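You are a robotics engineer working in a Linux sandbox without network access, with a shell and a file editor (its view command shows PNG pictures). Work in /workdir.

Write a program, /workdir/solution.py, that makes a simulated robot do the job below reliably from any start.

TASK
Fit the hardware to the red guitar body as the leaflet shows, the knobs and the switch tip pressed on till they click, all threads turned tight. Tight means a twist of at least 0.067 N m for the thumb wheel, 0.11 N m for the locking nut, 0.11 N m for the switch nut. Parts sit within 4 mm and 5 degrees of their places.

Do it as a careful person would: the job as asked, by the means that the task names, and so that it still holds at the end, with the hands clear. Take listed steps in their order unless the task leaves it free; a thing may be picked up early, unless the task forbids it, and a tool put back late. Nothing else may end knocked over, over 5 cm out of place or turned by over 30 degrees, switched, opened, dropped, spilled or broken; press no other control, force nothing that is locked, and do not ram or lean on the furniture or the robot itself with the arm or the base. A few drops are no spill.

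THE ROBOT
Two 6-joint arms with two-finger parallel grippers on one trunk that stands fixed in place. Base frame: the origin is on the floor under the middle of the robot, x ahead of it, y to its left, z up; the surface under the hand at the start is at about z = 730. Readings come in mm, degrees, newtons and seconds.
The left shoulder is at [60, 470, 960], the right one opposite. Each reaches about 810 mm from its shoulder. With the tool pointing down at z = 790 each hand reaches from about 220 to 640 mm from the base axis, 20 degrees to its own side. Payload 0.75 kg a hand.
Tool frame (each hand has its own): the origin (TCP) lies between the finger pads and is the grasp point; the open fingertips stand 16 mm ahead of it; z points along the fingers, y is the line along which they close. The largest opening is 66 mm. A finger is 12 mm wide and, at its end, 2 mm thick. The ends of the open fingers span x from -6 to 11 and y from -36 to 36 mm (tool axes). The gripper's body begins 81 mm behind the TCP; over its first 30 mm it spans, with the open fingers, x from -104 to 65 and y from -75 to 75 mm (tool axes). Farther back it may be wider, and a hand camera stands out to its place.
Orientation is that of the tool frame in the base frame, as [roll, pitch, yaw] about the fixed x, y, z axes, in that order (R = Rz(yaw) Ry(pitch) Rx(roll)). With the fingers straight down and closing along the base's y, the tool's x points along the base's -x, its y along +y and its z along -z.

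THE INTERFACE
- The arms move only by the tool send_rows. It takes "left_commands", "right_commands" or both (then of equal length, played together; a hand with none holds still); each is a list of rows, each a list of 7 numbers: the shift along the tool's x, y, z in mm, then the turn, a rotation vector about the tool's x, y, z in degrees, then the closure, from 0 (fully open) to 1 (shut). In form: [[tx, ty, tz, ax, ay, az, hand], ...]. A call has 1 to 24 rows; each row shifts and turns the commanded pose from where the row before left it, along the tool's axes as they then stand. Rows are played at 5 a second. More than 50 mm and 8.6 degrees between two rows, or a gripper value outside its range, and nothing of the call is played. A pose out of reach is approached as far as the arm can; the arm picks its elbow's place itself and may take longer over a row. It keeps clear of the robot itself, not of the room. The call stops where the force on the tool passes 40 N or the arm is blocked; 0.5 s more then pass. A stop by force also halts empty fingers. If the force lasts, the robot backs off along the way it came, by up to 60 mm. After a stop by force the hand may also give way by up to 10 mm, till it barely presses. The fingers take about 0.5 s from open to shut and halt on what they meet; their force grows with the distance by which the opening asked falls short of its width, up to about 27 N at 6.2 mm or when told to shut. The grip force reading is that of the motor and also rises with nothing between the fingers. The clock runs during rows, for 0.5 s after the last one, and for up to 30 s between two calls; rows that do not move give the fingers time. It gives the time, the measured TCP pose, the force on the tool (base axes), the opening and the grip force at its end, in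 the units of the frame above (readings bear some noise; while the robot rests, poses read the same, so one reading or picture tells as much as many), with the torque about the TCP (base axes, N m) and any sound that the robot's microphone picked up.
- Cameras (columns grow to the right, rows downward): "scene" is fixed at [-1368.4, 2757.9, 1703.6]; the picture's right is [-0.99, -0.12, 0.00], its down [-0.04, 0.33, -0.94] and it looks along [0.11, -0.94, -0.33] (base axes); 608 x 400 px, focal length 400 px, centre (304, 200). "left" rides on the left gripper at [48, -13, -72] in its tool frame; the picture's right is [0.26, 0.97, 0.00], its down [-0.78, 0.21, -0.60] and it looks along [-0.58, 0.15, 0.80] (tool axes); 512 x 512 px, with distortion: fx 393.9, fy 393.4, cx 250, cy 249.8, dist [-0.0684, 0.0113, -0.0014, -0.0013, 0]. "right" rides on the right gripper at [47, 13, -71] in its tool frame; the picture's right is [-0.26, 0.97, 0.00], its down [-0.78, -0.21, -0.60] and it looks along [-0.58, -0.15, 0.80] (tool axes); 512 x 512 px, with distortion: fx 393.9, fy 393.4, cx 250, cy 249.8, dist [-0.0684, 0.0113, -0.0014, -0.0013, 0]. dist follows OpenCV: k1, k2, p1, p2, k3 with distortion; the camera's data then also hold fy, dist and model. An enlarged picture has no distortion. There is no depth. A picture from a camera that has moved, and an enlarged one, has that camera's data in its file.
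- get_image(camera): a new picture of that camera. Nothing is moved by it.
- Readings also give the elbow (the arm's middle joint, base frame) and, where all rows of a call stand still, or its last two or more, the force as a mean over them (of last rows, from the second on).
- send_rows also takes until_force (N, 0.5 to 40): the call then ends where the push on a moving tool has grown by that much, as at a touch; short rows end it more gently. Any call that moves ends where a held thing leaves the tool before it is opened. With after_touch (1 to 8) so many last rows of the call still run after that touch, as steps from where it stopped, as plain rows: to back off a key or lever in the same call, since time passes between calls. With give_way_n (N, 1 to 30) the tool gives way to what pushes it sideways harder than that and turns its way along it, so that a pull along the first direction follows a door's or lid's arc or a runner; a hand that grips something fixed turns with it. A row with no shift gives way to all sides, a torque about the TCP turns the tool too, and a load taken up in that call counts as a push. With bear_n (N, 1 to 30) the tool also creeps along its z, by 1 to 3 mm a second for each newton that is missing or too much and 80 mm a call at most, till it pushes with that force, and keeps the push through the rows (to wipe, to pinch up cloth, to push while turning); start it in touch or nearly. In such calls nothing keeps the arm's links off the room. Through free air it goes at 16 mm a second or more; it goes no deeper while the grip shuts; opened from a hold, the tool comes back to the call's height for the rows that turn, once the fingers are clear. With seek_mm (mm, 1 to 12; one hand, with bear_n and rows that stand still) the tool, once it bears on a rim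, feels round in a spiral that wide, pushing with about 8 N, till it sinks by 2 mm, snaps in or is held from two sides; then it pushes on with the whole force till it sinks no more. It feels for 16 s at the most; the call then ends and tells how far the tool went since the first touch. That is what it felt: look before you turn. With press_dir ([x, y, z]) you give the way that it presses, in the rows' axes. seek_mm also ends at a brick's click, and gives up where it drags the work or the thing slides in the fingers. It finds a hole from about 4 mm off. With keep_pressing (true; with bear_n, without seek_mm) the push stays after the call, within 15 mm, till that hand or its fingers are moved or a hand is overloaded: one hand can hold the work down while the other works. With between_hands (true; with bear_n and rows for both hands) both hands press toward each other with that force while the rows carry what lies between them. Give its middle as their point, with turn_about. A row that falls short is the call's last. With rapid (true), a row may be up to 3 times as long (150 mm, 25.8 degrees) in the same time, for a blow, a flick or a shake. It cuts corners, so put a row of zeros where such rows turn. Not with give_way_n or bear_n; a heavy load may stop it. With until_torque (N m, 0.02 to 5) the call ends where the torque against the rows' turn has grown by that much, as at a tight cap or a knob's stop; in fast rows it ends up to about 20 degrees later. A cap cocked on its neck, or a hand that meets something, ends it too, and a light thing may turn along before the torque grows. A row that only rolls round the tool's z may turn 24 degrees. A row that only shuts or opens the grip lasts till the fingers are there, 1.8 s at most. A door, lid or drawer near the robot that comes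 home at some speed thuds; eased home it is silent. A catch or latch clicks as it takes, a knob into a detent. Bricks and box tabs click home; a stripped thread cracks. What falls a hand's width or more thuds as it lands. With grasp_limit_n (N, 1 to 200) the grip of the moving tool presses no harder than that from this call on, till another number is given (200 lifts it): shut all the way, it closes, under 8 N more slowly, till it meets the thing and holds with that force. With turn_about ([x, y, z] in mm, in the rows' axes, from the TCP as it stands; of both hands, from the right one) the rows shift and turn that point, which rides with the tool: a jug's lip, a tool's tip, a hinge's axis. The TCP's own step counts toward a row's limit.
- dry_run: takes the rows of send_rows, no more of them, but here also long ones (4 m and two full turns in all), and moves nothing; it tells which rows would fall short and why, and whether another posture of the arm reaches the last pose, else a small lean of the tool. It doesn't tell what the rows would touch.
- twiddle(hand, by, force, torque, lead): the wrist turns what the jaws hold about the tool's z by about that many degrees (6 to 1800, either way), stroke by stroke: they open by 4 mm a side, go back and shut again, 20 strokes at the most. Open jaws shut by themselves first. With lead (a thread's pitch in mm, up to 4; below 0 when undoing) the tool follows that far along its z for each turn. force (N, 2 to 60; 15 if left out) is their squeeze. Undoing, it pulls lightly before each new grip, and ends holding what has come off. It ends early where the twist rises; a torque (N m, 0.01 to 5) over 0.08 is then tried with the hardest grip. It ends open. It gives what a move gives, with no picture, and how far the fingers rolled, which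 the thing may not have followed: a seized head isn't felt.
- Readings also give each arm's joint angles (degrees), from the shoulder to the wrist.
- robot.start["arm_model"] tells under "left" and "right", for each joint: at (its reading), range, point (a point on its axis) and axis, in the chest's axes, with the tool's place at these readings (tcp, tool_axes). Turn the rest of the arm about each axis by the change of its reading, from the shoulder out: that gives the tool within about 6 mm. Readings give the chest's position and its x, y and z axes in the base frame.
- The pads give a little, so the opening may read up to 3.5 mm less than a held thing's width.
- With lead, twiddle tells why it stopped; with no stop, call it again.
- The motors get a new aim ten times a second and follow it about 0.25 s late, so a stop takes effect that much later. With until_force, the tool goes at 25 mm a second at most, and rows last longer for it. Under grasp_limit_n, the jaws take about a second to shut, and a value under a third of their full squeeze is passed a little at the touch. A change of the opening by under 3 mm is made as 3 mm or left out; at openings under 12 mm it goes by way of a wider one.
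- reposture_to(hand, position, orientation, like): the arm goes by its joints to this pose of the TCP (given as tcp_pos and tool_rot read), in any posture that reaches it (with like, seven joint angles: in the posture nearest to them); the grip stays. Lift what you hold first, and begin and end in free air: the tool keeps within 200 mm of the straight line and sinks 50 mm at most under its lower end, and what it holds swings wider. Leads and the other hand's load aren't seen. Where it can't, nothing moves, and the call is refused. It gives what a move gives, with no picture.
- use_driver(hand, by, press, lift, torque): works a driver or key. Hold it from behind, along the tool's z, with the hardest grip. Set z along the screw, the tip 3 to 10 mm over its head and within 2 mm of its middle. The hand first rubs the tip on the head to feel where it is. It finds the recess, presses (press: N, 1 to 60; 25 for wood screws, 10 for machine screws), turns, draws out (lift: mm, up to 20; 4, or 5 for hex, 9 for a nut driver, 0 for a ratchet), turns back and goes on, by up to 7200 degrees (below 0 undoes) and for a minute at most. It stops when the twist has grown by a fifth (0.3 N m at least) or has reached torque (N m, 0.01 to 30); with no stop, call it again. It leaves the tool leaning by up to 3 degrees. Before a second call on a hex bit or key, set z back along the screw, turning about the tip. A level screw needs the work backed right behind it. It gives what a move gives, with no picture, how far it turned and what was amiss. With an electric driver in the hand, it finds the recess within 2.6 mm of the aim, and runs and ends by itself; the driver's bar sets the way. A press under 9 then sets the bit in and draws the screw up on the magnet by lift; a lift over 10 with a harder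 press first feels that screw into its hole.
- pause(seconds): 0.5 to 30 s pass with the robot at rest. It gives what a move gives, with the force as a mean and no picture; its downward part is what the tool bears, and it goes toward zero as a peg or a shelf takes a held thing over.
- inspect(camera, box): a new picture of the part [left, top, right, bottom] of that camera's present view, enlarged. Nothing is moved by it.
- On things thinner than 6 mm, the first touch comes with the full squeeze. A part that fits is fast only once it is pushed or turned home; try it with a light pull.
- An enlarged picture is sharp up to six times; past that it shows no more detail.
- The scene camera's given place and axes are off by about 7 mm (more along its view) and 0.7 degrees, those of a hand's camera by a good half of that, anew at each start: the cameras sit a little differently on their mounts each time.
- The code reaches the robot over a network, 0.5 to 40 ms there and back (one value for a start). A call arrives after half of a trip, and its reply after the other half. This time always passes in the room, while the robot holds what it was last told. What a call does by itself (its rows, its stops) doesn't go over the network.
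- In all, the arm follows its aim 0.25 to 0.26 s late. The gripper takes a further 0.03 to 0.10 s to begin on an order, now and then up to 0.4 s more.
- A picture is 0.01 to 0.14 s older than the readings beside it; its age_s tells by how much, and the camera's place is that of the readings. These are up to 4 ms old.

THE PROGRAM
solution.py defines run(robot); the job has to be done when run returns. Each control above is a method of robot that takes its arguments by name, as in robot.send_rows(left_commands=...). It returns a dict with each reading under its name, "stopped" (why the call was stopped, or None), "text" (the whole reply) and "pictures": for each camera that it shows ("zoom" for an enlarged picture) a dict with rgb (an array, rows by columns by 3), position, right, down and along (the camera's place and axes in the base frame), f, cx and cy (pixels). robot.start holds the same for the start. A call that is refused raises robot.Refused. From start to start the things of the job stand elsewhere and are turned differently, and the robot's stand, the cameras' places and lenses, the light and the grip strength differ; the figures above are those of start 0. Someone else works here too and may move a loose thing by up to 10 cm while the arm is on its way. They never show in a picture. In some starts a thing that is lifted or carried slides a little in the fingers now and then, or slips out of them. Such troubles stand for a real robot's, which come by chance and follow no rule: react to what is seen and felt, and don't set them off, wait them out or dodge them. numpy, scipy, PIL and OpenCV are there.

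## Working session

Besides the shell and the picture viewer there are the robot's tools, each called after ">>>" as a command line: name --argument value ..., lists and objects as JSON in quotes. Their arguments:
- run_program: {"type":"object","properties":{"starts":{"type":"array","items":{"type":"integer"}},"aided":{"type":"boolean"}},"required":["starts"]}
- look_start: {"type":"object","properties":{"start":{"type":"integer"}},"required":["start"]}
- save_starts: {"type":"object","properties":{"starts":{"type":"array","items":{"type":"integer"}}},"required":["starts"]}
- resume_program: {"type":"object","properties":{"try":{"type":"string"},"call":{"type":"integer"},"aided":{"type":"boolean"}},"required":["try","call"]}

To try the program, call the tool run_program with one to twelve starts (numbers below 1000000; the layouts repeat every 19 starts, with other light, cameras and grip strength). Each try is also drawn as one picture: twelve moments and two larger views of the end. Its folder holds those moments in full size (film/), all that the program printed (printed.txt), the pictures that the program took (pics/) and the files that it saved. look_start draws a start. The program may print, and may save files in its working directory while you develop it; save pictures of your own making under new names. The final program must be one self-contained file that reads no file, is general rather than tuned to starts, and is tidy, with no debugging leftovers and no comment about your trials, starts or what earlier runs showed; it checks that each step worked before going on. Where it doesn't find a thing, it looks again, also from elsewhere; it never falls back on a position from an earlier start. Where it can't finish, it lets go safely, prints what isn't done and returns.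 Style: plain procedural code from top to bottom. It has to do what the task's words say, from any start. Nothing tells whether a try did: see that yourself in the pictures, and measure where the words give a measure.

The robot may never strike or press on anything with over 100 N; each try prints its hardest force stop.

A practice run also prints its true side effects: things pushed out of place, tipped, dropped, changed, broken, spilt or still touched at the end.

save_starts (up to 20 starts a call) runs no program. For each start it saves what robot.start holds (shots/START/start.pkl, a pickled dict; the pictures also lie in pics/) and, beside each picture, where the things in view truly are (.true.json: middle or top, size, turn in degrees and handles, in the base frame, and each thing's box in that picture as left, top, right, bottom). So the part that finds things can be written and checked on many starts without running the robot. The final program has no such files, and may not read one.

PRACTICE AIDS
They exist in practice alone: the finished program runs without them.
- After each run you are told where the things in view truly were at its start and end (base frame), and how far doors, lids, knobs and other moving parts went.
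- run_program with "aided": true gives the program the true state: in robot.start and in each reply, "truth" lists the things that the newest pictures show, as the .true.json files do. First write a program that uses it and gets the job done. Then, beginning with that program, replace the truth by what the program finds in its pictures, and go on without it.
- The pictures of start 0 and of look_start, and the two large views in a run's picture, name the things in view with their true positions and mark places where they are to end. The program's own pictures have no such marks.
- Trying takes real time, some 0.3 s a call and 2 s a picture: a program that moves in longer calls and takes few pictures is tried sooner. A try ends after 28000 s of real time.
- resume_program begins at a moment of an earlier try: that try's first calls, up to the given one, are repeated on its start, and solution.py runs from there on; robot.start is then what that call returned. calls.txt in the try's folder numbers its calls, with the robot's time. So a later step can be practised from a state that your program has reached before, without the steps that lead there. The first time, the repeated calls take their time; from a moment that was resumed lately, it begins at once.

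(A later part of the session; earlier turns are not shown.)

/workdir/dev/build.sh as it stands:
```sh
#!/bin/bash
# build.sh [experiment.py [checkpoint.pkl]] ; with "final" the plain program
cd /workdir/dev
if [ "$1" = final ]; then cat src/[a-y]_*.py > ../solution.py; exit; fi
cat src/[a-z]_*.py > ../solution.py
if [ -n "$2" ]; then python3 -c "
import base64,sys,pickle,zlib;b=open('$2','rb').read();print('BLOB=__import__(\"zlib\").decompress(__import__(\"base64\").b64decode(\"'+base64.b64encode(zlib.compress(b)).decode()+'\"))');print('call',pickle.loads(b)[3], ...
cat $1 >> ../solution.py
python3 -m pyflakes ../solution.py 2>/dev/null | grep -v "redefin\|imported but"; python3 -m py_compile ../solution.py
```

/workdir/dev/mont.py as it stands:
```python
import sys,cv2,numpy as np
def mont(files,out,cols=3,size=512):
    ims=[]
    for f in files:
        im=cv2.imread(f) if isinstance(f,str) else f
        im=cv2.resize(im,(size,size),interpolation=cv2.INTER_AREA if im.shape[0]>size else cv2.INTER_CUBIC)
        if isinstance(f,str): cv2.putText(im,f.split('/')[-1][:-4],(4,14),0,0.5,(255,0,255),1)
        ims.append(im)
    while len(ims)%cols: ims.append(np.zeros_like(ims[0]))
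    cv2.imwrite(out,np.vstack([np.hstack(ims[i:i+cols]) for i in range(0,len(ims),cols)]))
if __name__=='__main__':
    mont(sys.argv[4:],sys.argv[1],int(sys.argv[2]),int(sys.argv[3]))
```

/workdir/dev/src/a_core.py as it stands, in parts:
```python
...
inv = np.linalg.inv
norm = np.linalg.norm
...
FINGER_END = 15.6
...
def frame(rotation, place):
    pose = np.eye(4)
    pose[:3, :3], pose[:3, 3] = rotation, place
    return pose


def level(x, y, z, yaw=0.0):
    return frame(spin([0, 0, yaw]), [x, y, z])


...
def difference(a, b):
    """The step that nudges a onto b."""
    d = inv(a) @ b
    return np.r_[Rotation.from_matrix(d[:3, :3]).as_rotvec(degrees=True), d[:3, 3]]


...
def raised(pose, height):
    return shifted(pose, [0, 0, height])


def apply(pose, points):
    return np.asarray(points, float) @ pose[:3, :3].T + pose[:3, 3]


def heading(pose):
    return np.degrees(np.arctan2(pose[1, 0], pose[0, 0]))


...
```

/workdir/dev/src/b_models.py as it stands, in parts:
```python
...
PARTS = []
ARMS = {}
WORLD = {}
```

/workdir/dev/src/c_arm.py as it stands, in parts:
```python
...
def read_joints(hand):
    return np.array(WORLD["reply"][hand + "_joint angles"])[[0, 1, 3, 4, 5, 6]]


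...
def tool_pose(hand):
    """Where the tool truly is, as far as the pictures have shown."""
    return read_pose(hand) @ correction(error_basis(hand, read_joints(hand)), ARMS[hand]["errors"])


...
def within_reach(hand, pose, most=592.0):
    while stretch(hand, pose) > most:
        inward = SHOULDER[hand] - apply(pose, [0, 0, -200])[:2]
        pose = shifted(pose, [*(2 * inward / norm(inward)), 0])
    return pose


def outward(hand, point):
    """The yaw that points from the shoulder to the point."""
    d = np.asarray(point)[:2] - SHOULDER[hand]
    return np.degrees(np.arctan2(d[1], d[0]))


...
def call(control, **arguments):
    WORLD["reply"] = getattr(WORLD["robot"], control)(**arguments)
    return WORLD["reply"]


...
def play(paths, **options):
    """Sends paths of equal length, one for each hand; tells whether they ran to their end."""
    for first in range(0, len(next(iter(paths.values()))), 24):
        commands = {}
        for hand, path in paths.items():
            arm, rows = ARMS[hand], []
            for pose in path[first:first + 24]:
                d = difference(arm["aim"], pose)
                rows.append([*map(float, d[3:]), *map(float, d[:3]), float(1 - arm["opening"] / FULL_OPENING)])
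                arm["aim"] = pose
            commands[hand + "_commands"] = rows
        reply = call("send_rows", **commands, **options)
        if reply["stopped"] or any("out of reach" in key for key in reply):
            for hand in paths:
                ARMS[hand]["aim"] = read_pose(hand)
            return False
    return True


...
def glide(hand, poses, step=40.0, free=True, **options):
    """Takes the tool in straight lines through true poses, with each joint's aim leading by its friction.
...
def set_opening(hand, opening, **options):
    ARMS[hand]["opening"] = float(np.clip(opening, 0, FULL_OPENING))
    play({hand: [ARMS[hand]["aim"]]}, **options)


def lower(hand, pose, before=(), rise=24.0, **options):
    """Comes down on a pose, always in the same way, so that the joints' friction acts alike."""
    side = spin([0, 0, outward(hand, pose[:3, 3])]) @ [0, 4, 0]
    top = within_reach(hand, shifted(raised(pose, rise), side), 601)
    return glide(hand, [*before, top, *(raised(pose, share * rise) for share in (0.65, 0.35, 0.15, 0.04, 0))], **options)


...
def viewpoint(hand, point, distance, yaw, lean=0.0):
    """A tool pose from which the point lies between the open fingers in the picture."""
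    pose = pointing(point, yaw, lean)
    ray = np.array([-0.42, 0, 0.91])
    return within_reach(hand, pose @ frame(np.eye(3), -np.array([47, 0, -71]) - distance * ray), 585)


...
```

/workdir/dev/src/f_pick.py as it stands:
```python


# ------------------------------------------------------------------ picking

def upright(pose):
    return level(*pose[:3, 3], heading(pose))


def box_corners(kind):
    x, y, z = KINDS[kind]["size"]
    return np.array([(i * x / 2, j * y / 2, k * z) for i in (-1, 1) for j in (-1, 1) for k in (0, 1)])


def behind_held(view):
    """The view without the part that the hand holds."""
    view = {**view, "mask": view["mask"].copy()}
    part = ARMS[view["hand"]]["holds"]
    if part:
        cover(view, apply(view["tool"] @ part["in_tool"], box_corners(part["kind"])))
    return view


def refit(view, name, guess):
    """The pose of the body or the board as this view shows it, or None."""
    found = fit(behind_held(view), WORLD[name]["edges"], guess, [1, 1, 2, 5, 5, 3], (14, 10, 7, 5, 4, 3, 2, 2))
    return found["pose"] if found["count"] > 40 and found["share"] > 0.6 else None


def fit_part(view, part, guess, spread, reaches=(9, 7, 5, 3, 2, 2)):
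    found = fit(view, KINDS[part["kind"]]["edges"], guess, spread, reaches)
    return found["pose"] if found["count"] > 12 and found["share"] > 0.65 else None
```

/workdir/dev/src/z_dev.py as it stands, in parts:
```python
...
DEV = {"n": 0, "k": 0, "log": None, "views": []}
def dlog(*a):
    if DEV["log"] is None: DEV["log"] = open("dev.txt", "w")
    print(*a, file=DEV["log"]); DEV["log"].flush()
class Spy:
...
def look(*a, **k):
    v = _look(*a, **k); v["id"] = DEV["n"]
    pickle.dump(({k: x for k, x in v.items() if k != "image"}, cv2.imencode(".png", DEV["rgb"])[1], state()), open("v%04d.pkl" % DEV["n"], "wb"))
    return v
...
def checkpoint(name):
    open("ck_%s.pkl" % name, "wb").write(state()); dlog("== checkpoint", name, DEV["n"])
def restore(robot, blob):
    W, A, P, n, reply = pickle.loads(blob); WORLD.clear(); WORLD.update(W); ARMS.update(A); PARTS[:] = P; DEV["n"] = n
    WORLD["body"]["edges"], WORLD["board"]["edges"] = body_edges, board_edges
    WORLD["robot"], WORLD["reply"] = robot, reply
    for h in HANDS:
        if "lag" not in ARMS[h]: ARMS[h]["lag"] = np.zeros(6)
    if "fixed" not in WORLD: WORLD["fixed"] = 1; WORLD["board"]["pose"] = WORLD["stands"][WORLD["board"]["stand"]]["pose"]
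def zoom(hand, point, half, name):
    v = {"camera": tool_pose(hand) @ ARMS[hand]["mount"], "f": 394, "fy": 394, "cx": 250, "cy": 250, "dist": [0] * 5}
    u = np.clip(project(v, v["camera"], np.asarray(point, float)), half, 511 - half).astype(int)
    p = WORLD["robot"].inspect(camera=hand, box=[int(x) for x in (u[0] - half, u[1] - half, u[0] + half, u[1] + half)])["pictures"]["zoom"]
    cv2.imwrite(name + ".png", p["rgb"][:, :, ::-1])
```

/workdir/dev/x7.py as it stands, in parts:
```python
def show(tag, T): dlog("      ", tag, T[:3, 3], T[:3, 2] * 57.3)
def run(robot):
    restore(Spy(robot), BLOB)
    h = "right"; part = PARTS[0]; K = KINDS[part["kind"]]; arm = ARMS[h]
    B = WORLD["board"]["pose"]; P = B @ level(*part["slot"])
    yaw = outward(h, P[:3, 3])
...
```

View /workdir/pics/m1.png

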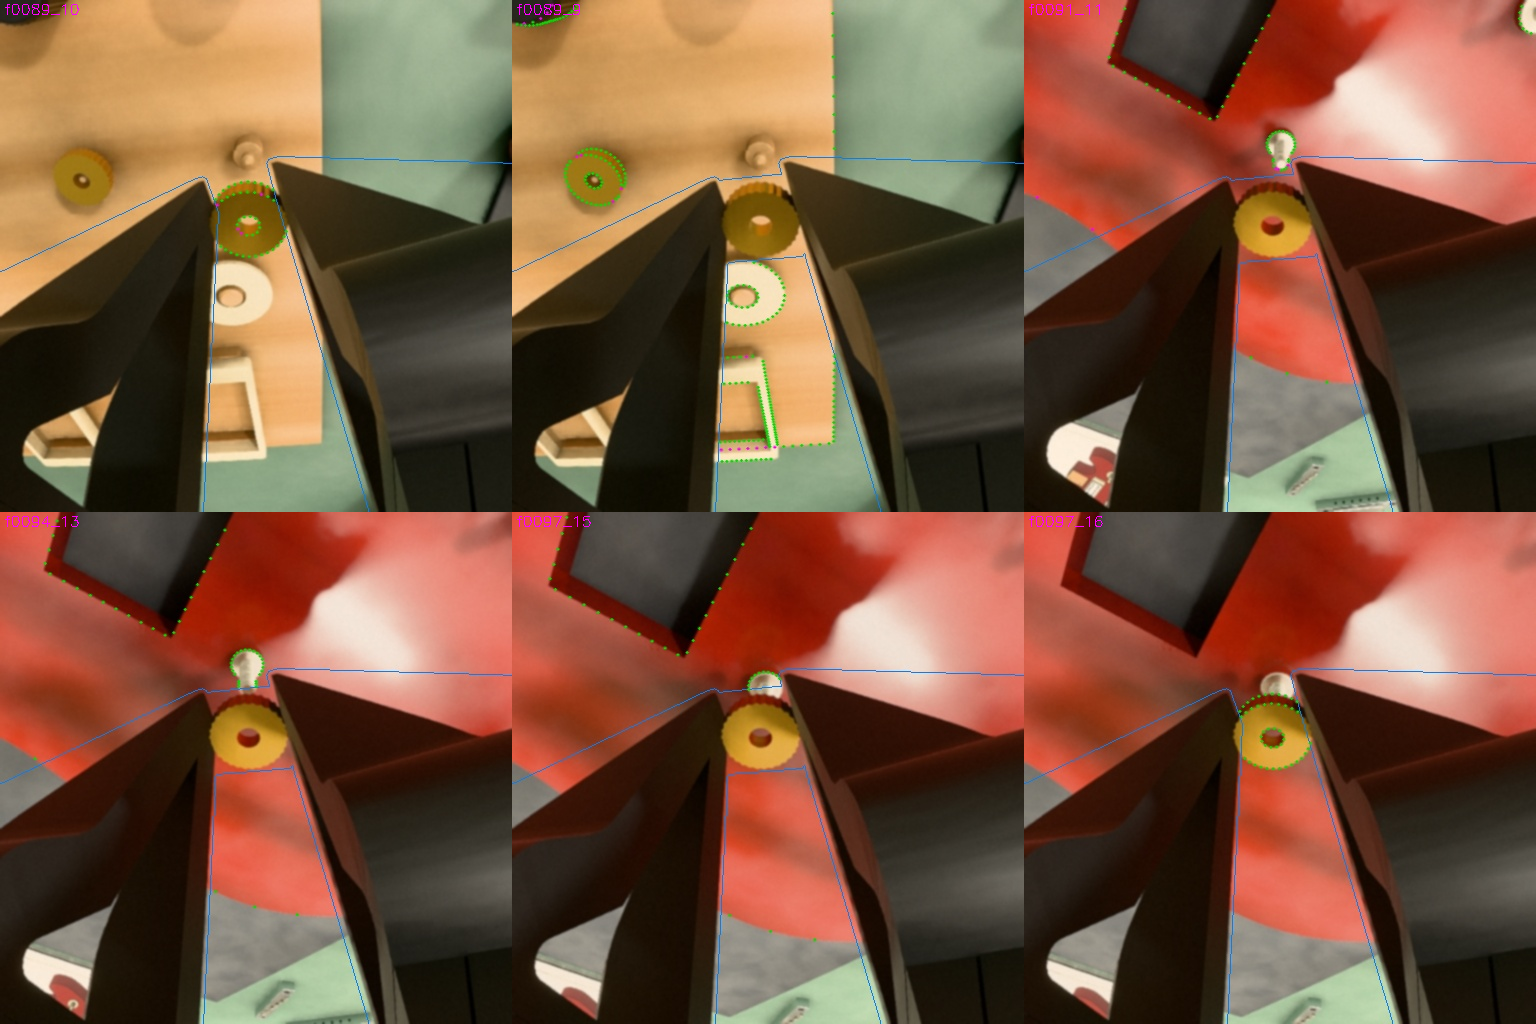

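```bash
cd /workdir/dev; python3 - <<'E'
s=open('src/f_pick.py').read()
s=s.replace('''[1, 1, 2, 5, 5, 3], (14, 10, 7, 5, 4, 3, 2, 2))
    return found["pose"] if found["count"] > 40''','''[0.4, 0.4, 1, 5, 5, 2], (14, 10, 7, 5, 4, 3, 2, 2))
    return found["pose"] if found["count"] > 25''')
open('src/f_pick.py','w').write(s)
s=open('src/z_dev.py').read()
s+='''def show(tag, T): dlog("      ", tag, T[:3, 3], T[:3, 2] * 57.3)
def watch(point, hand="left", dist=240, lean=38):
    P = viewpoint(hand, np.asarray(point, float), dist, outward(hand, point), lean)
    glide(hand, [within_reach(hand, raised(P, 60)), P])
'''
open('src/z_dev.py','w').write(s)
E
cat > x9.py <<'E'
def run(robot):
    restore(Spy(robot), BLOB)
    h = "right"; part = PARTS[0]; arm = ARMS[h]; G = WORLD["body"]["pose"]
    watch(apply(G, [37, 0, 15]))
    def over(G, z):
        T = G @ level(*part["spot"], z); T = T @ level(0, 0, 0, outward(h, T[:3, 3]) - heading(T @ inv(part["in_tool"]) @ level(0, 0, 0, 180)))
        return T @ inv(part["in_tool"])
    def where(): show("on body", inv(G) @ tool_pose(h) @ part["in_tool"])
    lower(h, over(G, 45), [raised(tool_pose(h), 80), over(G, 80)])
    v = look(h); G = refit(v, "body", G)
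    part["in_tool"] = inv(v["tool"]) @ fit_part(v, part, v["tool"] @ part["in_tool"], [.5, .5, 1, 3, 3, .5]); show("in tool", part["in_tool"])
    lower(h, over(G, 28)); where()
    for i in range(5):
        lower(h, over(G, 23.5)); where()
        if norm(difference(over(G, 23.5), tool_pose(h))[3:5]) < 0.5: break
    WORLD["G"] = G
    zoom("left", apply(G, [37, 0, 15]), 50, "z0")
    checkpoint("over")
    for z in (20, 17, 14, 11, 8):
        glide(h, [over(G, z)], 1.5, free=False); where(); zoom("left", apply(G, [37, 0, 15]), 50, "z%d" % z)
    dlog(WORLD["reply"]["text"])
    checkpoint("on")
E
./build.sh x9.py ../runs/026_start6/ck_held.pkl
```

```text
call 89
```

>>> resume_program --try "026_start6" --call 89

```text
start 6: the program ran to its end; ended at 166 s after 20 calls; force stops 0; side effects: gb wheel0 is still touched; picture: runs/028_start6/film.png
truly, at the start (base frame, mm): open-coil pickup middle [498.0, 245.0, 742.0], turned -79.0 degrees; pickup ring middle [635.0, -379.0, 749.0], turned -84.0 degrees; covered pickup middle [496.0, 328.0, 742.0], turned -98.0 degrees; pickup ring middle [645.0, -479.0, 749.0], turned -84.0 degrees; guitar bridge middle [676.0, 243.0, 736.0], turned -70.0 degrees; tailpiece middle [690.0, 343.0, 737.0], turned -123.0 degrees; switch washer middle [544.0, -369.0, 748.0], turned -84.0 degrees; thumb wheel middle [483.0, -361.0, 749.0], turned -84.0 degrees; locking nut middle [494.0, -472.0, 746.0], turned -84.0 degrees; thumb wheel middle [488.0, -416.0, 749.0], turned -84.0 degrees; locking nut middle [500.0, -528.0, 746.0], turned -84.0 degrees; volume knob middle [423.0, -367.0, 747.0], turned -84.0 degrees; volume knob middle [434.0, -478.0, 747.0], turned -84.0 degrees; tone knob middle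 [429.0, -422.0, 747.0], turned -84.0 degrees; tone knob middle [440.0, -534.0, 747.0], turned -84.0 degrees; switch nut middle [551.0, -438.0, 751.0], turned -84.0 degrees
truly, at the end (base frame, mm): open-coil pickup middle [498.0, 245.0, 742.0], turned -79.0 degrees; covered pickup middle [496.0, 328.0, 742.0], turned -98.0 degrees; guitar bridge middle [676.0, 243.0, 736.0], turned -70.0 degrees; tailpiece middle [690.0, 343.0, 737.0], turned -123.0 degrees; thumb wheel middle [378.0, -27.0, 789.0], turned -52.0 degrees; guitar body middle [345.0, -68.0, 769.0], turned -82.0 degrees; valve middle [453.0, 475.0, 779.0], turned -90.0 degrees; valve holder middle [453.0, 475.0, 739.0], turned -90.0 degrees; leaflet middle [827.0, -30.0, 863.0], turned -90.0 degrees; parts board middle [551.0, -438.0, 740.0], turned -84.0 degrees
```

```bash
cd /workdir; R=runs/028_start6; cat $R/dev.txt | cut -c1-220; python3 dev/mont.py pics/m1.png 3 512 $R/z0.png $R/z20.png $R/z17.png $R/z14.png $R/z11.png $R/z8.png
```

```text
#90 142s   l [302.2, 88.2, 866.5] F[1.1, -1.0, 2.6] Mz0.05 o66.0/0.0  
#91 146s   r [379.2, -32.1, 836.0] F[0.4, 1.2, 1.8] Mz-0.01 o17.2/26.2  
    f0092_1 body 53 0.98 [-0.   -0.19 -0.11  0.22 -0.68 -0.35] [346.02 -30.47 777.16] 7.8
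    f0092_2 wheel 47 1.00 [ 0.07 -0.17 -0.   -0.    0.02  0.01] [382.83 -28.01 823.29] 44.1
       in tool [-2.08  0.11 11.76] [  0.14  -0.37 -57.3 ]
#93 148s   r [377.9, -30.0, 817.1] F[-1.2, 0.2, 2.6] Mz0.01 o17.2/26.1  
       on body [36.36 -0.25 26.63] [ 0.2   0.08 57.3 ]
#94 151s   r [376.7, -29.6, 814.1] F[0.8, 1.9, 3.0] Mz-0.03 o17.2/26.5  
       on body [35.18  0.26 23.62] [ 0.07  0.23 57.3 ]
#95 153s   r [377.2, -30.0, 813.2] F[-1.3, -1.9, 2.5] Mz-0.02 o17.2/25.8  
       on body [35.56 -0.2  22.71] [ 0.28  0.29 57.3 ]
#96 155s   r [377.6, -29.8, 813.2] F[-0.5, -1.5, 2.7] Mz-0.03 o17.2/26.2  
       on body [36.03 -0.01 22.75] [ 0.27  0.01 57.3 ]
#97 157s   r [377.8, -29.6, 813.5] F[0.2, 0.0, 2.7] Mz-0.04 o17.2/25.8  
       on body [36.27  0.12 23.02] [ 0.14  0.16 57.3 ]
#98 159s   r [377.9, -29.5, 813.0] F[0.0, -0.2, 2.3] Mz0.01 o17.2/26.4  
       on body [36.39  0.25 22.56] [ 0.2  -0.05 57.3 ]
== checkpoint over 99
#100 161s   r [378.3, -29.6, 810.8] F[0.8, 2.2, 1.9] Mz0.01 o17.2/25.9  
       on body [36.77  0.08 20.36] [ 0.12 -0.12 57.3 ]
#102 162s   r [378.8, -29.6, 807.0] F[-6.4, -8.5, 1.4] Mz-0.01 o17.2/25.5  
       on body [37.17 -0.03 16.53] [ 0.26  0.02 57.3 ]
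#104 164s   r [378.4, -29.6, 804.0] F[1.0, 2.1, 2.1] Mz0.03 o17.2/25.9  
       on body [36.7  -0.02 13.52] [ 0.41  0.17 57.3 ]
#106 165s   r [378.5, -30.0, 799.2] F[2.3, 3.1, 5.2] Mz-0.02 o17.2/25.9  
       on body [36.69 -0.47  8.72] [ 0.26  0.18 57.3 ]
#108 166s   r [378.6, -29.9, 799.2] F[0.6, 0.7, 8.9] Mz-0.02 o17.2/26.1  
       on body [36.81 -0.39  8.72] [ 0.26  0.18 57.3 ]
time_s: 166.2
left_tcp_pos: [300.6, 89.8, 862.8]
left_tool_rot: [177.8, 35.7, 119.2]
left_wrist_force: [-0.1, 0.6, 0.5]
left_moment: [0.08, 0.01, -0.04]
left_opening: 66.0
left_finger_force: 0.0
left_joint angles: [57.9, 12.6, 0.0, 123.0, -3.6, 8.7, 1.2]
left_elbow: [126.0, 365.0, 1239.9]
right_tcp_pos: [378.6, -29.9, 799.2]
right_tool_rot: [-176.3, -0.5, -127.0]
right_wrist_force: [0.6, 0.7, 8.9]
right_moment: [-0.15, 0.18, -0.02]
right_opening: 17.2
right_finger_force: 26.1
right_joint angles: [55.5, 49.5, 0.0, 62.2, -3.9, 69.0, 3.8]
right_elbow: [211.1, -250.0, 1109.9]
right joints allow a turn about the tool's z of: [170.0, -170.0]
chest position: [-0.1, 0.1, 960.0]
chest axes: [[1.0, 0.0, 0.0002], [0.0, 1.0, 0.0001], [-0.0002, -0.0001, 1.0]]
stops so far: 1, the hardest at 40 N
== checkpoint on 109
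```

View /workdir/pics/m1.png

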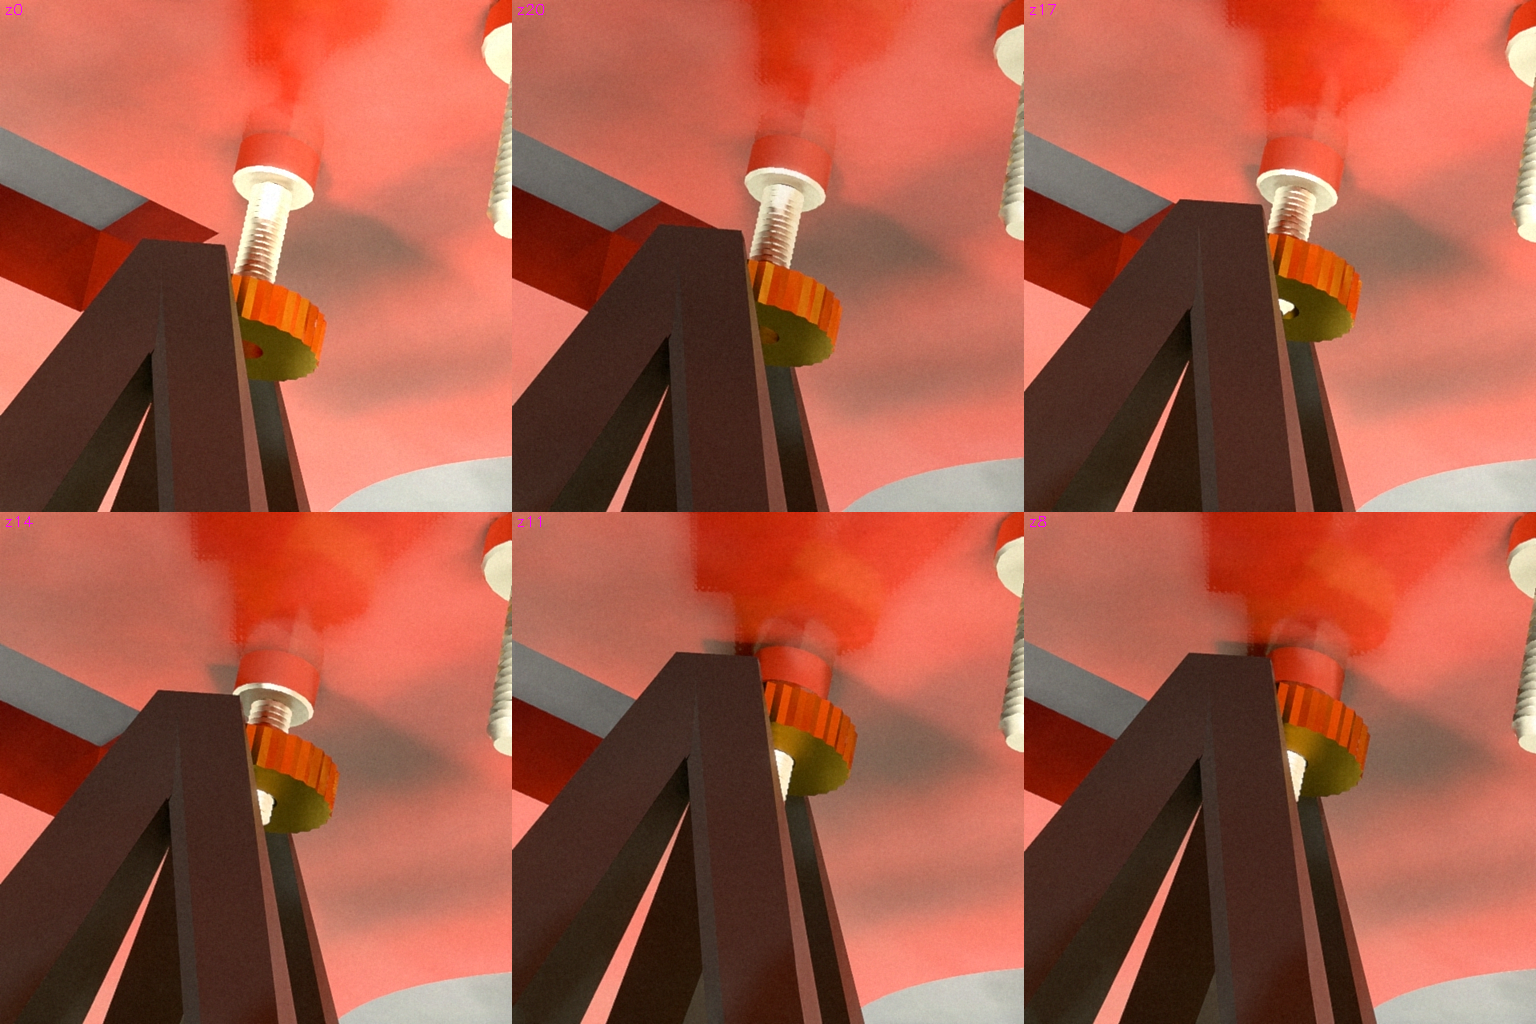

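```bash
cd /workdir/dev; cat > x10.py <<'E'
def run(robot):
    restore(Spy(robot), BLOB)
    h = "right"; part = PARTS[0]; arm = ARMS[h]; G = WORLD["G"]
    def where(): show("on body", inv(G) @ tool_pose(h) @ part["in_tool"])
    for i in range(5):
        r = call("twiddle", hand=h, by=360, force=15, torque=0.085, lead=0.8); where()
        if i == 0: dlog(r["text"])
        zoom("left", apply(G, [37, 0, 15]), 50, "z%d" % i); look(h)
E
./build.sh x10.py ../runs/028_start6/ck_on.pkl
```

```text
call 109
```

>>> resume_program --try "028_start6" --call 109

```text
start 6: the program ran to its end; ended at 427 s after 15 calls; force stops 0; side effects: gb body is still touched; picture: runs/029_start6/film.png
truly, at the start (base frame, mm): open-coil pickup middle [498.0, 245.0, 742.0], turned -79.0 degrees; pickup ring middle [635.0, -379.0, 749.0], turned -84.0 degrees; covered pickup middle [496.0, 328.0, 742.0], turned -98.0 degrees; pickup ring middle [645.0, -479.0, 749.0], turned -84.0 degrees; guitar bridge middle [676.0, 243.0, 736.0], turned -70.0 degrees; tailpiece middle [690.0, 343.0, 737.0], turned -123.0 degrees; switch washer middle [544.0, -369.0, 748.0], turned -84.0 degrees; thumb wheel middle [483.0, -361.0, 749.0], turned -84.0 degrees; locking nut middle [494.0, -472.0, 746.0], turned -84.0 degrees; thumb wheel middle [488.0, -416.0, 749.0], turned -84.0 degrees; locking nut middle [500.0, -528.0, 746.0], turned -84.0 degrees; volume knob middle [423.0, -367.0, 747.0], turned -84.0 degrees; volume knob middle [434.0, -478.0, 747.0], turned -84.0 degrees; tone knob middle [429.0, -422.0, 747.0], turned -84.0 degrees; tone knob middle [440.0, -534.0, 747.0], turned -84.0 degrees; switch nut middle [551.0, -438.0, 751.0], turned -84.0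 degrees
truly, at the end (base frame, mm): open-coil pickup middle [498.0, 245.0, 742.0], turned -79.0 degrees; covered pickup middle [496.0, 328.0, 742.0], turned -98.0 degrees; guitar bridge middle [676.0, 243.0, 736.0], turned -70.0 degrees; tailpiece middle [690.0, 343.0, 737.0], turned -123.0 degrees; switch washer middle [544.0, -368.0, 748.0], turned -84.0 degrees; thumb wheel middle [378.0, -27.0, 786.0], turned -23.0 degrees; guitar body middle [345.0, -68.0, 769.0], turned -82.0 degrees; valve middle [453.0, 475.0, 779.0], turned -90.0 degrees; valve holder middle [453.0, 475.0, 739.0], turned -90.0 degrees; leaflet middle [827.0, -30.0, 863.0], turned -90.0 degrees; parts board middle [551.0, -438.0, 740.0], turned -84.0 degrees
```

```bash
cd /workdir; R=runs/029_start6; cat $R/dev.txt | cut -c1-520; python3 dev/mont.py pics/m1.png 3 512 $R/z?.png
```

```text
#110 239s twiddle {'hand': 'right', 'by': 360, 'force': 15, 'torque': 0.085, 'lead': 0.8} r [382.4, -27.2, 797.5] F[0.3, 1.1, 1.0] Mz0.0 o65.7/0.0  {'fingers rolled': 283.0, 'strokes': 5}
       on body [39.29 -1.95  7.03] [ 0.25  1.06 57.29]
time_s: 239.4
left_tcp_pos: [299.9, 90.1, 861.2]
left_tool_rot: [177.8, 35.5, 119.2]
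left_wrist_force: [0.0, 0.3, -0.8]
left_mean force: [-0.05, 0.21, 0.27]
left_moment: [0.01, 0.01, -0.01]
left_opening: 66.0
left_finger_force: 0.1
left_joint angles: [58.0, 12.8, 0.0, 123.1, -3.7, 8.6, 1.3]
left_elbow: [126.1, 364.2, 1238.9]
right_tcp_pos: [382.4, -27.2, 797.5]
right_tool_rot: [177.7, 2.7, 88.1]
right_wrist_force: [0.3, 1.1, 1.0]
right_mean force: [0.93, 1.42, 1.21]
right_moment: [0.07, 0.01, 0.0]
right_opening: 65.7
right_finger_force: 0.0
right_joint angles: [55.1, 50.9, 0.0, 59.9, -3.5, 70.2, 148.2]
right_elbow: [215.0, -248.1, 1103.0]
chest position: [-0.0, 0.1, 960.0]
chest axes: [[1.0, 0.0, 0.0], [0.0, 1.0, 0.0], [0.0, 0.0, 1.0]]
stops so far: 1, the hardest at 40 N
fingers rolled: 283.0
strokes: 5
#113 301s twiddle {'hand': 'right', 'by': 360, 'force': 15, 'torque': 0.085, 'lead': 0.8} r [379.3, -26.0, 795.2] F[-0.2, -1.4, -0.8] Mz0.04 o65.9/0.0  {'fingers rolled': 250.0, 'strokes': 3}
       on body [36.36 -0.35  4.76] [ 0.29  1.1  57.29]
#116 363s twiddle {'hand': 'right', 'by': 360, 'force': 15, 'torque': 0.085, 'lead': 0.8} r [381.6, -26.6, 796.5] F[-2.4, -3.2, 1.6] Mz-0.04 o65.7/0.1  {'fingers rolled': 118.0, 'strokes': 4}
       on body [38.65 -1.42  5.91] [-0.35  1.59 57.28]
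#119 385s twiddle {'hand': 'right', 'by': 360, 'force': 15, 'torque': 0.085, 'lead': 0.8} r [381.3, -27.6, 799.9] F[3.8, 5.4, 0.6] Mz-0.02 o28.7/0.1 the twist at the wrist rose to the torque asked for {'fingers rolled': 35.0, 'strokes': 2}
       on body [40.13 -1.37  9.23] [-0.2   1.77 57.27]
#122 426s twiddle {'hand': 'right', 'by': 360, 'force': 15, 'torque': 0.085, 'lead': 0.8} r [380.2, -27.8, 795.6] F[4.9, 5.6, 1.0] Mz-0.02 o28.2/0.1  {'fingers rolled': 360.0, 'strokes': 5}
       on body [38.46 -2.11  4.93] [-0.4   2.23 57.25]
```

View /workdir/pics/m1.png

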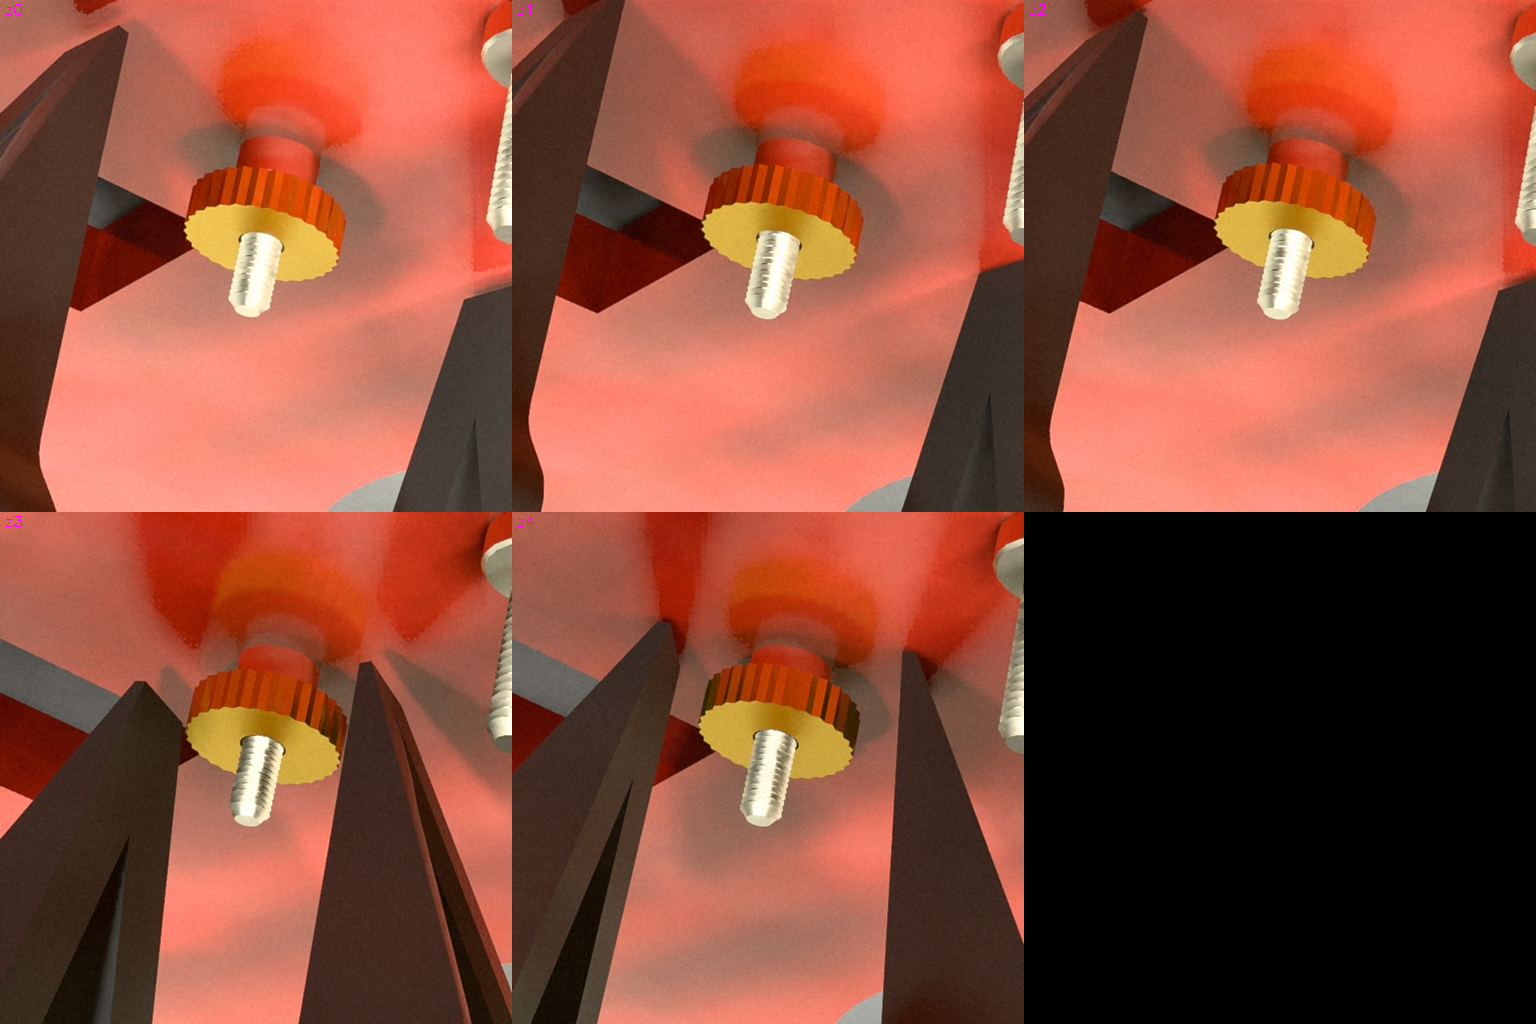

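```bash
cd /workdir/dev; cat >> src/c_arm.py <<'E'


def roll(hand, angle, rate=23.0, **options):
    """Turns the tool about its own z and nothing else."""
    count = int(np.ceil(abs(angle) / rate)) or 1
    return play({hand: [ARMS[hand]["aim"] @ level(0, 0, 0, angle * i / count) for i in range(1, count + 1)]}, **options)
E
python3 - <<'E'
s=open('/workdir/dev/src/c_arm.py').read()
s=s.replace("d = difference(arm[\"aim\"], pose)\n                rows","d = difference(arm[\"aim\"], pose).round(6)\n                rows")
open('/workdir/dev/src/c_arm.py','w').write(s)
E
cat > x10.py <<'E'
def truth(name):
    return [(t["centre"], t["yaw"]) for t in DEV.get("truth", []) if t["name"] == name and t["centre"][2] > 770]
def run(robot):
    restore(Spy(robot), BLOB)
    h = "right"; part = PARTS[0]; arm = ARMS[h]; G = WORLD["G"]
    def where(): show("tip on body", inv(G) @ tool_pose(h) @ level(0, 0, FINGER_END))
    def twist(n=4): return np.array([call("pause", seconds=0.5)[h + "_moment"][2] for _ in range(n)])
    roll(h, 150); where(); dlog(twist())
    for i in range(8):
        set_opening(h, 28); roll(h, -150 - read_joints(h)[5]); where()
        T = tool_pose(h); goal = G @ level(37, 0, max(3, 7 - 0.67 * i)); goal = goal @ level(0, 0, 0, heading(inv(goal) @ T)) @ frame(np.diag([1., -1, -1]), [0, 0, FINGER_END])
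        if norm(difference(goal, T)[3:]) > 1: glide(h, [goal]); where()
        zoom("left", apply(G, [37, 0, 12]), 45, "z%d" % i); dlog(truth("thumb wheel"))
        checkpoint("s%d" % i)
        set_opening(h, 0)
        done = roll(h, 300, until_torque=0.1); where(); dlog(read_joints(h)[5], twist())
        if not done: dlog(WORLD["reply"]["text"][-300:])
    set_opening(h, 28); zoom("left", apply(G, [37, 0, 12]), 45, "z8")
E
./build.sh x10.py ../runs/028_start6/ck_on.pkl
```

```text
call 109
```

>>> resume_program --try "028_start6" --call 109 --aided true

```text
start 6: the program ran to its end; ended at 270 s after 87 calls; force stops 0; side effects: gb body is still touched; gb wheel0 is still touched; picture: runs/030_start6/film.png
truly, at the start (base frame, mm): open-coil pickup middle [498.0, 245.0, 742.0], turned -79.0 degrees; pickup ring middle [635.0, -379.0, 749.0], turned -84.0 degrees; covered pickup middle [496.0, 328.0, 742.0], turned -98.0 degrees; pickup ring middle [645.0, -479.0, 749.0], turned -84.0 degrees; guitar bridge middle [676.0, 243.0, 736.0], turned -70.0 degrees; tailpiece middle [690.0, 343.0, 737.0], turned -123.0 degrees; switch washer middle [544.0, -369.0, 748.0], turned -84.0 degrees; thumb wheel middle [483.0, -361.0, 749.0], turned -84.0 degrees; locking nut middle [494.0, -472.0, 746.0], turned -84.0 degrees; thumb wheel middle [488.0, -416.0, 749.0], turned -84.0 degrees; locking nut middle [500.0, -528.0, 746.0], turned -84.0 degrees; volume knob middle [423.0, -367.0, 747.0], turned -84.0 degrees; volume knob middle [434.0, -478.0, 747.0], turned -84.0 degrees; tone knob middle [429.0, -422.0, 747.0], turned -84.0 degrees; tone knob middle [440.0, -534.0, 747.0], turned -84.0 degrees; switch nut middle [551.0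, -438.0, 751.0], turned -84.0 degrees
truly, at the end (base frame, mm): open-coil pickup middle [498.0, 245.0, 742.0], turned -79.0 degrees; covered pickup middle [496.0, 328.0, 742.0], turned -98.0 degrees; thumb wheel middle [377.0, -32.0, 786.0], turned -53.0 degrees; locking nut middle [494.0, -472.0, 746.0], turned -84.0 degrees; thumb wheel middle [488.0, -416.0, 749.0], turned -84.0 degrees; locking nut middle [500.0, -528.0, 746.0], turned -84.0 degrees; volume knob middle [423.0, -367.0, 747.0], turned -84.0 degrees; volume knob middle [434.0, -478.0, 747.0], turned -84.0 degrees; tone knob middle [429.0, -422.0, 747.0], turned -84.0 degrees; tone knob middle [440.0, -534.0, 747.0], turned -84.0 degrees; switch tip middle [557.0, -503.0, 749.0], turned -84.0 degrees; guitar body middle [344.0, -72.0, 769.0], turned -83.0 degrees; leaflet middle [827.0, -30.0, 863.0], turned -90.0 degrees; valve middle [453.0, 475.0, 779.0], turned -90.0 degrees; valve holder middle [453.0, 475.0, 739.0], turned -90.0 degrees; parts board middle [551.0, -438.0, 740.0], turned -84.0 degrees
```

```bash
cd /workdir; R=runs/030_start6; grep -v pause $R/dev.txt | cut -c1-320; python3 dev/mont.py pics/m1.png 3 400 $R/z?.png
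```

```text
#110 168s   r [379.5, -25.5, 799.1] F[1.6, 0.6, 1.1] Mz0.03 o17.2/26.1  
       tip on body [37.2   2.33  4.84] [  0.5    0.06 -57.3 ]
[0.1  0.09 0.03 0.07]
#115 173s   r [377.3, -28.9, 797.0] F[-1.0, -1.2, 1.4] Mz-0.04 o28.2/0.1  
#116 176s   r [377.3, -30.0, 795.1] F[1.5, 3.1, 1.6] Mz-0.01 o28.2/0.0  
       tip on body [33.98 -2.05  0.8 ] [ -0.36  -0.98 -57.29]
#117 178s   r [379.6, -26.7, 799.2] F[0.9, 0.5, -4.2] Mz0.01 o28.2/0.0  
       tip on body [36.91  1.13  4.95] [ -0.3   -0.11 -57.3 ]
[([378.0, -27.0, 788.0], 158.0)]
== checkpoint s0 118
#119 179s   r [380.6, -27.5, 799.6] F[7.2, 9.8, 0.0] Mz0.01 o17.8/26.2  
#120 184s  {'until_torque': 0.1} r [379.6, -26.2, 799.2] F[1.2, -0.3, -5.9] Mz0.06 o17.2/26.2  
       tip on body [37.07  1.71  5.01] [ -0.11   0.17 -57.3 ]
149.8 [0.07 0.05 0.02 0.  ]
#125 188s   r [380.0, -26.1, 800.8] F[5.2, 7.7, -4.1] Mz-0.04 o28.2/0.0  
#126 192s   r [380.6, -25.9, 801.8] F[0.8, 3.6, -3.4] Mz-0.01 o28.2/0.1  
       tip on body [38.12  1.86  7.56] [ -0.16   0.14 -57.3 ]
#127 193s   r [379.1, -28.4, 799.1] F[7.5, 11.5, -3.4] Mz0.01 o28.2/0.0  
       tip on body [36.15 -0.46  4.88] [ -0.37  -0.13 -57.3 ]
[([378.0, -27.0, 788.0], -131.0)]
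== checkpoint s1 128
#129 194s   r [378.8, -28.4, 798.9] F[7.9, 11.4, 0.5] Mz-0.04 o17.9/26.2  
#130 198s  {'until_torque': 0.1} r [379.5, -27.9, 799.1] F[6.1, 8.9, -5.6] Mz0.02 o17.2/25.8  
       tip on body [36.81 -0.    4.88] [  0.19   0.11 -57.3 ]
149.7 [ 0.01 -0.01  0.04  0.05]
#135 202s   r [379.2, -28.1, 799.3] F[6.6, 8.5, -3.7] Mz0.06 o28.2/0.1  
#136 206s   r [378.5, -29.2, 800.9] F[0.5, 1.0, -4.3] Mz0.03 o28.2/0.1  
       tip on body [35.48 -1.19  6.67] [ -0.26  -0.21 -57.3 ]
#137 207s   r [379.0, -28.3, 801.2] F[-5.0, -7.6, 2.9] Mz0.03 o28.2/0.1  
       tip on body [36.18 -0.35  6.97] [ -0.09  -0.05 -57.3 ]
[([378.0, -28.0, 787.0], -58.0)]
== checkpoint s2 138
#139 208s   r [379.3, -28.2, 801.2] F[-2.6, -2.4, 5.0] Mz-0.03 o17.8/25.9  
#140 211s  {'until_torque': 0.1} r [379.9, -28.3, 800.3] F[0.7, 0.8, 7.9] Mz0.0 o17.8/25.5  
       tip on body [37.08 -0.53  6.05] [ -0.02  -0.27 -57.3 ]
150.1 [ 0.02  0.   -0.01 -0.04]
#145 216s   r [380.3, -27.5, 800.3] F[-1.5, -2.8, 1.5] Mz0.0 o27.8/0.0  
#146 220s   r [380.8, -26.7, 800.7] F[-2.2, -4.6, 1.1] Mz-0.05 o27.8/0.1  
       tip on body [38.24  1.01  6.44] [  0.07   0.11 -57.3 ]
#147 221s   r [380.0, -27.3, 798.8] F[1.0, 0.5, 2.2] Mz0.02 o27.8/0.2  
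       tip on body [37.32  0.52  4.57] [ -0.02   0.08 -57.3 ]
[([378.0, -28.0, 787.0], 4.0)]
== checkpoint s3 148
#149 222s   r [380.3, -27.8, 798.6] F[-0.3, -1.0, 5.5] Mz0.04 o17.9/25.9  
#150 223s  {'until_torque': 0.1} r [382.4, -33.4, 797.8] F[-1.0, -4.2, 2.4] Mz-0.13 o15.9/25.8 stopped in row 6 (right hand): the torque grew by the amount asked; the commanded pose is now the measured one 
       tip on body [38.68 -6.04  3.43] [ -0.26  -0.6  -57.3 ]
-61.1 [-0.15 -0.09 -0.11 -0.08]
.08]
right_opening: 15.9
right_finger_force: 25.6
right_joint angles: [54.9, 49.6, 0.0, 62.4, -4.0, 68.8, -61.3]
right_elbow: [213.1, -252.1, 1108.9]
chest position: [-0.1, -0.0, 960.0]
chest axes: [[1.0, 0.0, 0.0001], [0.0, 1.0, 0.0001], [-0.0001, -0.0001, 1.0]]
stops so far: 1, the hardest at 40 N
#155 229s   r [382.8, -33.1, 797.7] F[1.2, 3.2, -0.4] Mz-0.03 o27.8/0.0  
#156 230s   r [380.6, -30.1, 797.7] F[-0.5, -1.6, 0.1] Mz0.02 o27.8/0.1  
       tip on body [37.41 -2.43  3.43] [ -0.26  -0.29 -57.3 ]
#157 231s   r [378.7, -23.6, 800.6] F[-4.3, -7.1, -0.6] Mz-0.01 o27.9/0.8  
       tip on body [36.64  4.45  6.41] [  0.17   0.41 -57.3 ]
[([378.0, -28.0, 786.0], -51.0)]
== checkpoint s4 158
#159 232s   r [382.0, -26.8, 800.7] F[1.2, -3.0, -0.4] Mz-0.05 o17.2/26.5  
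#160 234s  {'until_torque': 0.1} r [391.7, -30.7, 800.9] F[2.3, 3.0, 0.6] Mz-0.02 o0.0/21.3 stopped in row 3 (right hand): the held thing left the tool; the commanded pose is now the measured one 
       tip on body [48.82 -4.45  6.47] [  0.87   0.63 -57.29]
-94.5 [-0.05 -0.02 -0.01 -0.06]
: [-0.1, 0.1, -0.06]
right_opening: 0.0
right_finger_force: 20.6
right_joint angles: [54.3, 49.5, 0.0, 61.8, -3.9, 67.6, -94.5]
right_elbow: [215.9, -252.9, 1109.0]
chest position: [-0.0, 0.1, 960.0]
chest axes: [[1.0, 0.0, 0.0], [0.0, 1.0, 0.0], [0.0, 0.0, 1.0]]
stops so far: 1, the hardest at 40 N
#165 239s   r [391.1, -31.6, 800.9] F[-5.4, -7.1, 0.4] Mz-0.02 o27.9/0.0  
#166 240s   r [391.0, -30.8, 801.0] F[0.5, 0.1, 0.6] Mz-0.01 o27.9/0.1  
       tip on body [48.07 -4.47  6.59] [  0.71   0.48 -57.29]
#167 241s   r [378.8, -31.6, 798.2] F[-0.1, 0.9, 0.5] Mz0.04 o27.9/0.1  
       tip on body [35.25 -3.72  3.95] [ -0.72  -0.68 -57.29]
[([378.0, -28.0, 786.0], -50.0)]
== checkpoint s5 168
#169 242s   r [377.5, -29.7, 798.2] F[5.4, 8.1, 2.6] Mz-0.11 o17.4/26.0  
#170 243s  {'until_torque': 0.1} r [377.4, -29.4, 797.7] F[-1.9, -2.6, -0.6] Mz0.03 o17.6/26.0 stopped in row 3 (right hand): the torque grew by the amount asked; the commanded pose is now the measured one 
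       tip on body [34.21 -1.29  3.48] [ -0.6  -0.4 -57.3]
-140.4 [-0.02  0.04  0.04  0.03]
-0.12, 0.03]
right_opening: 17.4
right_finger_force: 26.2
right_joint angles: [55.4, 49.5, 0.0, 62.5, -3.5, 68.7, -140.7]
right_elbow: [211.0, -250.0, 1110.1]
chest position: [0.1, 0.1, 960.0]
chest axes: [[1.0, 0.0, -0.0001], [0.0, 1.0, 0.0], [0.0001, 0.0, 1.0]]
stops so far: 1, the hardest at 40 N
#175 248s   r [377.5, -29.2, 797.7] F[4.0, 6.0, -0.4] Mz-0.02 o28.3/0.0  
#176 249s   r [376.3, -29.6, 796.8] F[4.4, 6.0, -0.8] Mz0.05 o28.3/0.1  
       tip on body [33.03 -1.31  2.62] [ -0.8   -0.37 -57.29]
#177 250s   r [381.5, -26.1, 799.6] F[-2.2, -2.5, 0.8] Mz-0.04 o28.3/0.1  
       tip on body [39.11  1.52  5.33] [  0.35   0.31 -57.3 ]
[([378.0, -28.0, 786.0], -51.0)]
== checkpoint s6 178
#179 251s   r [382.7, -26.9, 799.5] F[-0.2, -0.2, 2.7] Mz0.03 o17.2/26.0  
#180 253s  {'until_torque': 0.1} r [391.4, -31.5, 799.6] F[2.7, 3.8, -0.5] Mz-0.02 o0.0/18.4 stopped in row 3 (right hand): the held thing left the tool; the commanded pose is now the measured one 
       tip on body [48.39 -5.23  5.15] [  0.93   0.57 -57.29]
-96.0 [ 0.   -0.03 -0.02 -0.04]
[-0.12, 0.11, -0.04]
right_opening: 0.0
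right_finger_force: 18.6
right_joint angles: [54.2, 49.5, 0.0, 62.2, -4.1, 67.3, -96.0]
right_elbow: [215.7, -253.9, 1110.2]
chest position: [-0.0, 0.1, 960.0]
chest axes: [[1.0, 0.0, 0.0], [0.0, 1.0, 0.0], [0.0, 0.0, 1.0]]
stops so far: 1, the hardest at 40 N
#185 258s   r [391.6, -31.6, 799.4] F[1.9, 2.9, 0.6] Mz-0.02 o27.9/0.1  
#186 259s   r [392.6, -31.8, 800.6] F[0.2, 0.6, -0.6] Mz-0.01 o27.9/0.1  
       tip on body [49.58 -5.72  6.13] [  1.03   0.47 -57.29]
#187 260s   r [392.0, -32.5, 799.5] F[6.4, 4.1, -0.5] Mz-0.11 o28.5/1.0  
       tip on body [48.84 -6.35  5.04] [  0.96   0.36 -57.29]
[([378.0, -28.0, 786.0], -48.0)]
== checkpoint s7 188
#189 262s   r [389.9, -27.7, 801.1] F[3.1, 4.3, 0.7] Mz-0.02 o0.0/18.3 stopped in row 1 (right hand): the held thing left the tool; the commanded pose is now the measured one 
#190 265s  {'until_torque': 0.1} r [390.2, -27.8, 801.2] F[-0.6, 0.0, 0.7] Mz-0.03 o0.0/18.7  
       tip on body [47.9  -1.33  6.82] [  1.39   0.86 -57.28]
151.0 [-0.05  0.02 -0.06 -0.01]
#195 270s   r [403.1, -33.7, 803.1] F[3.7, -0.8, 0.3] Mz-0.06 o26.9/0.1  
```

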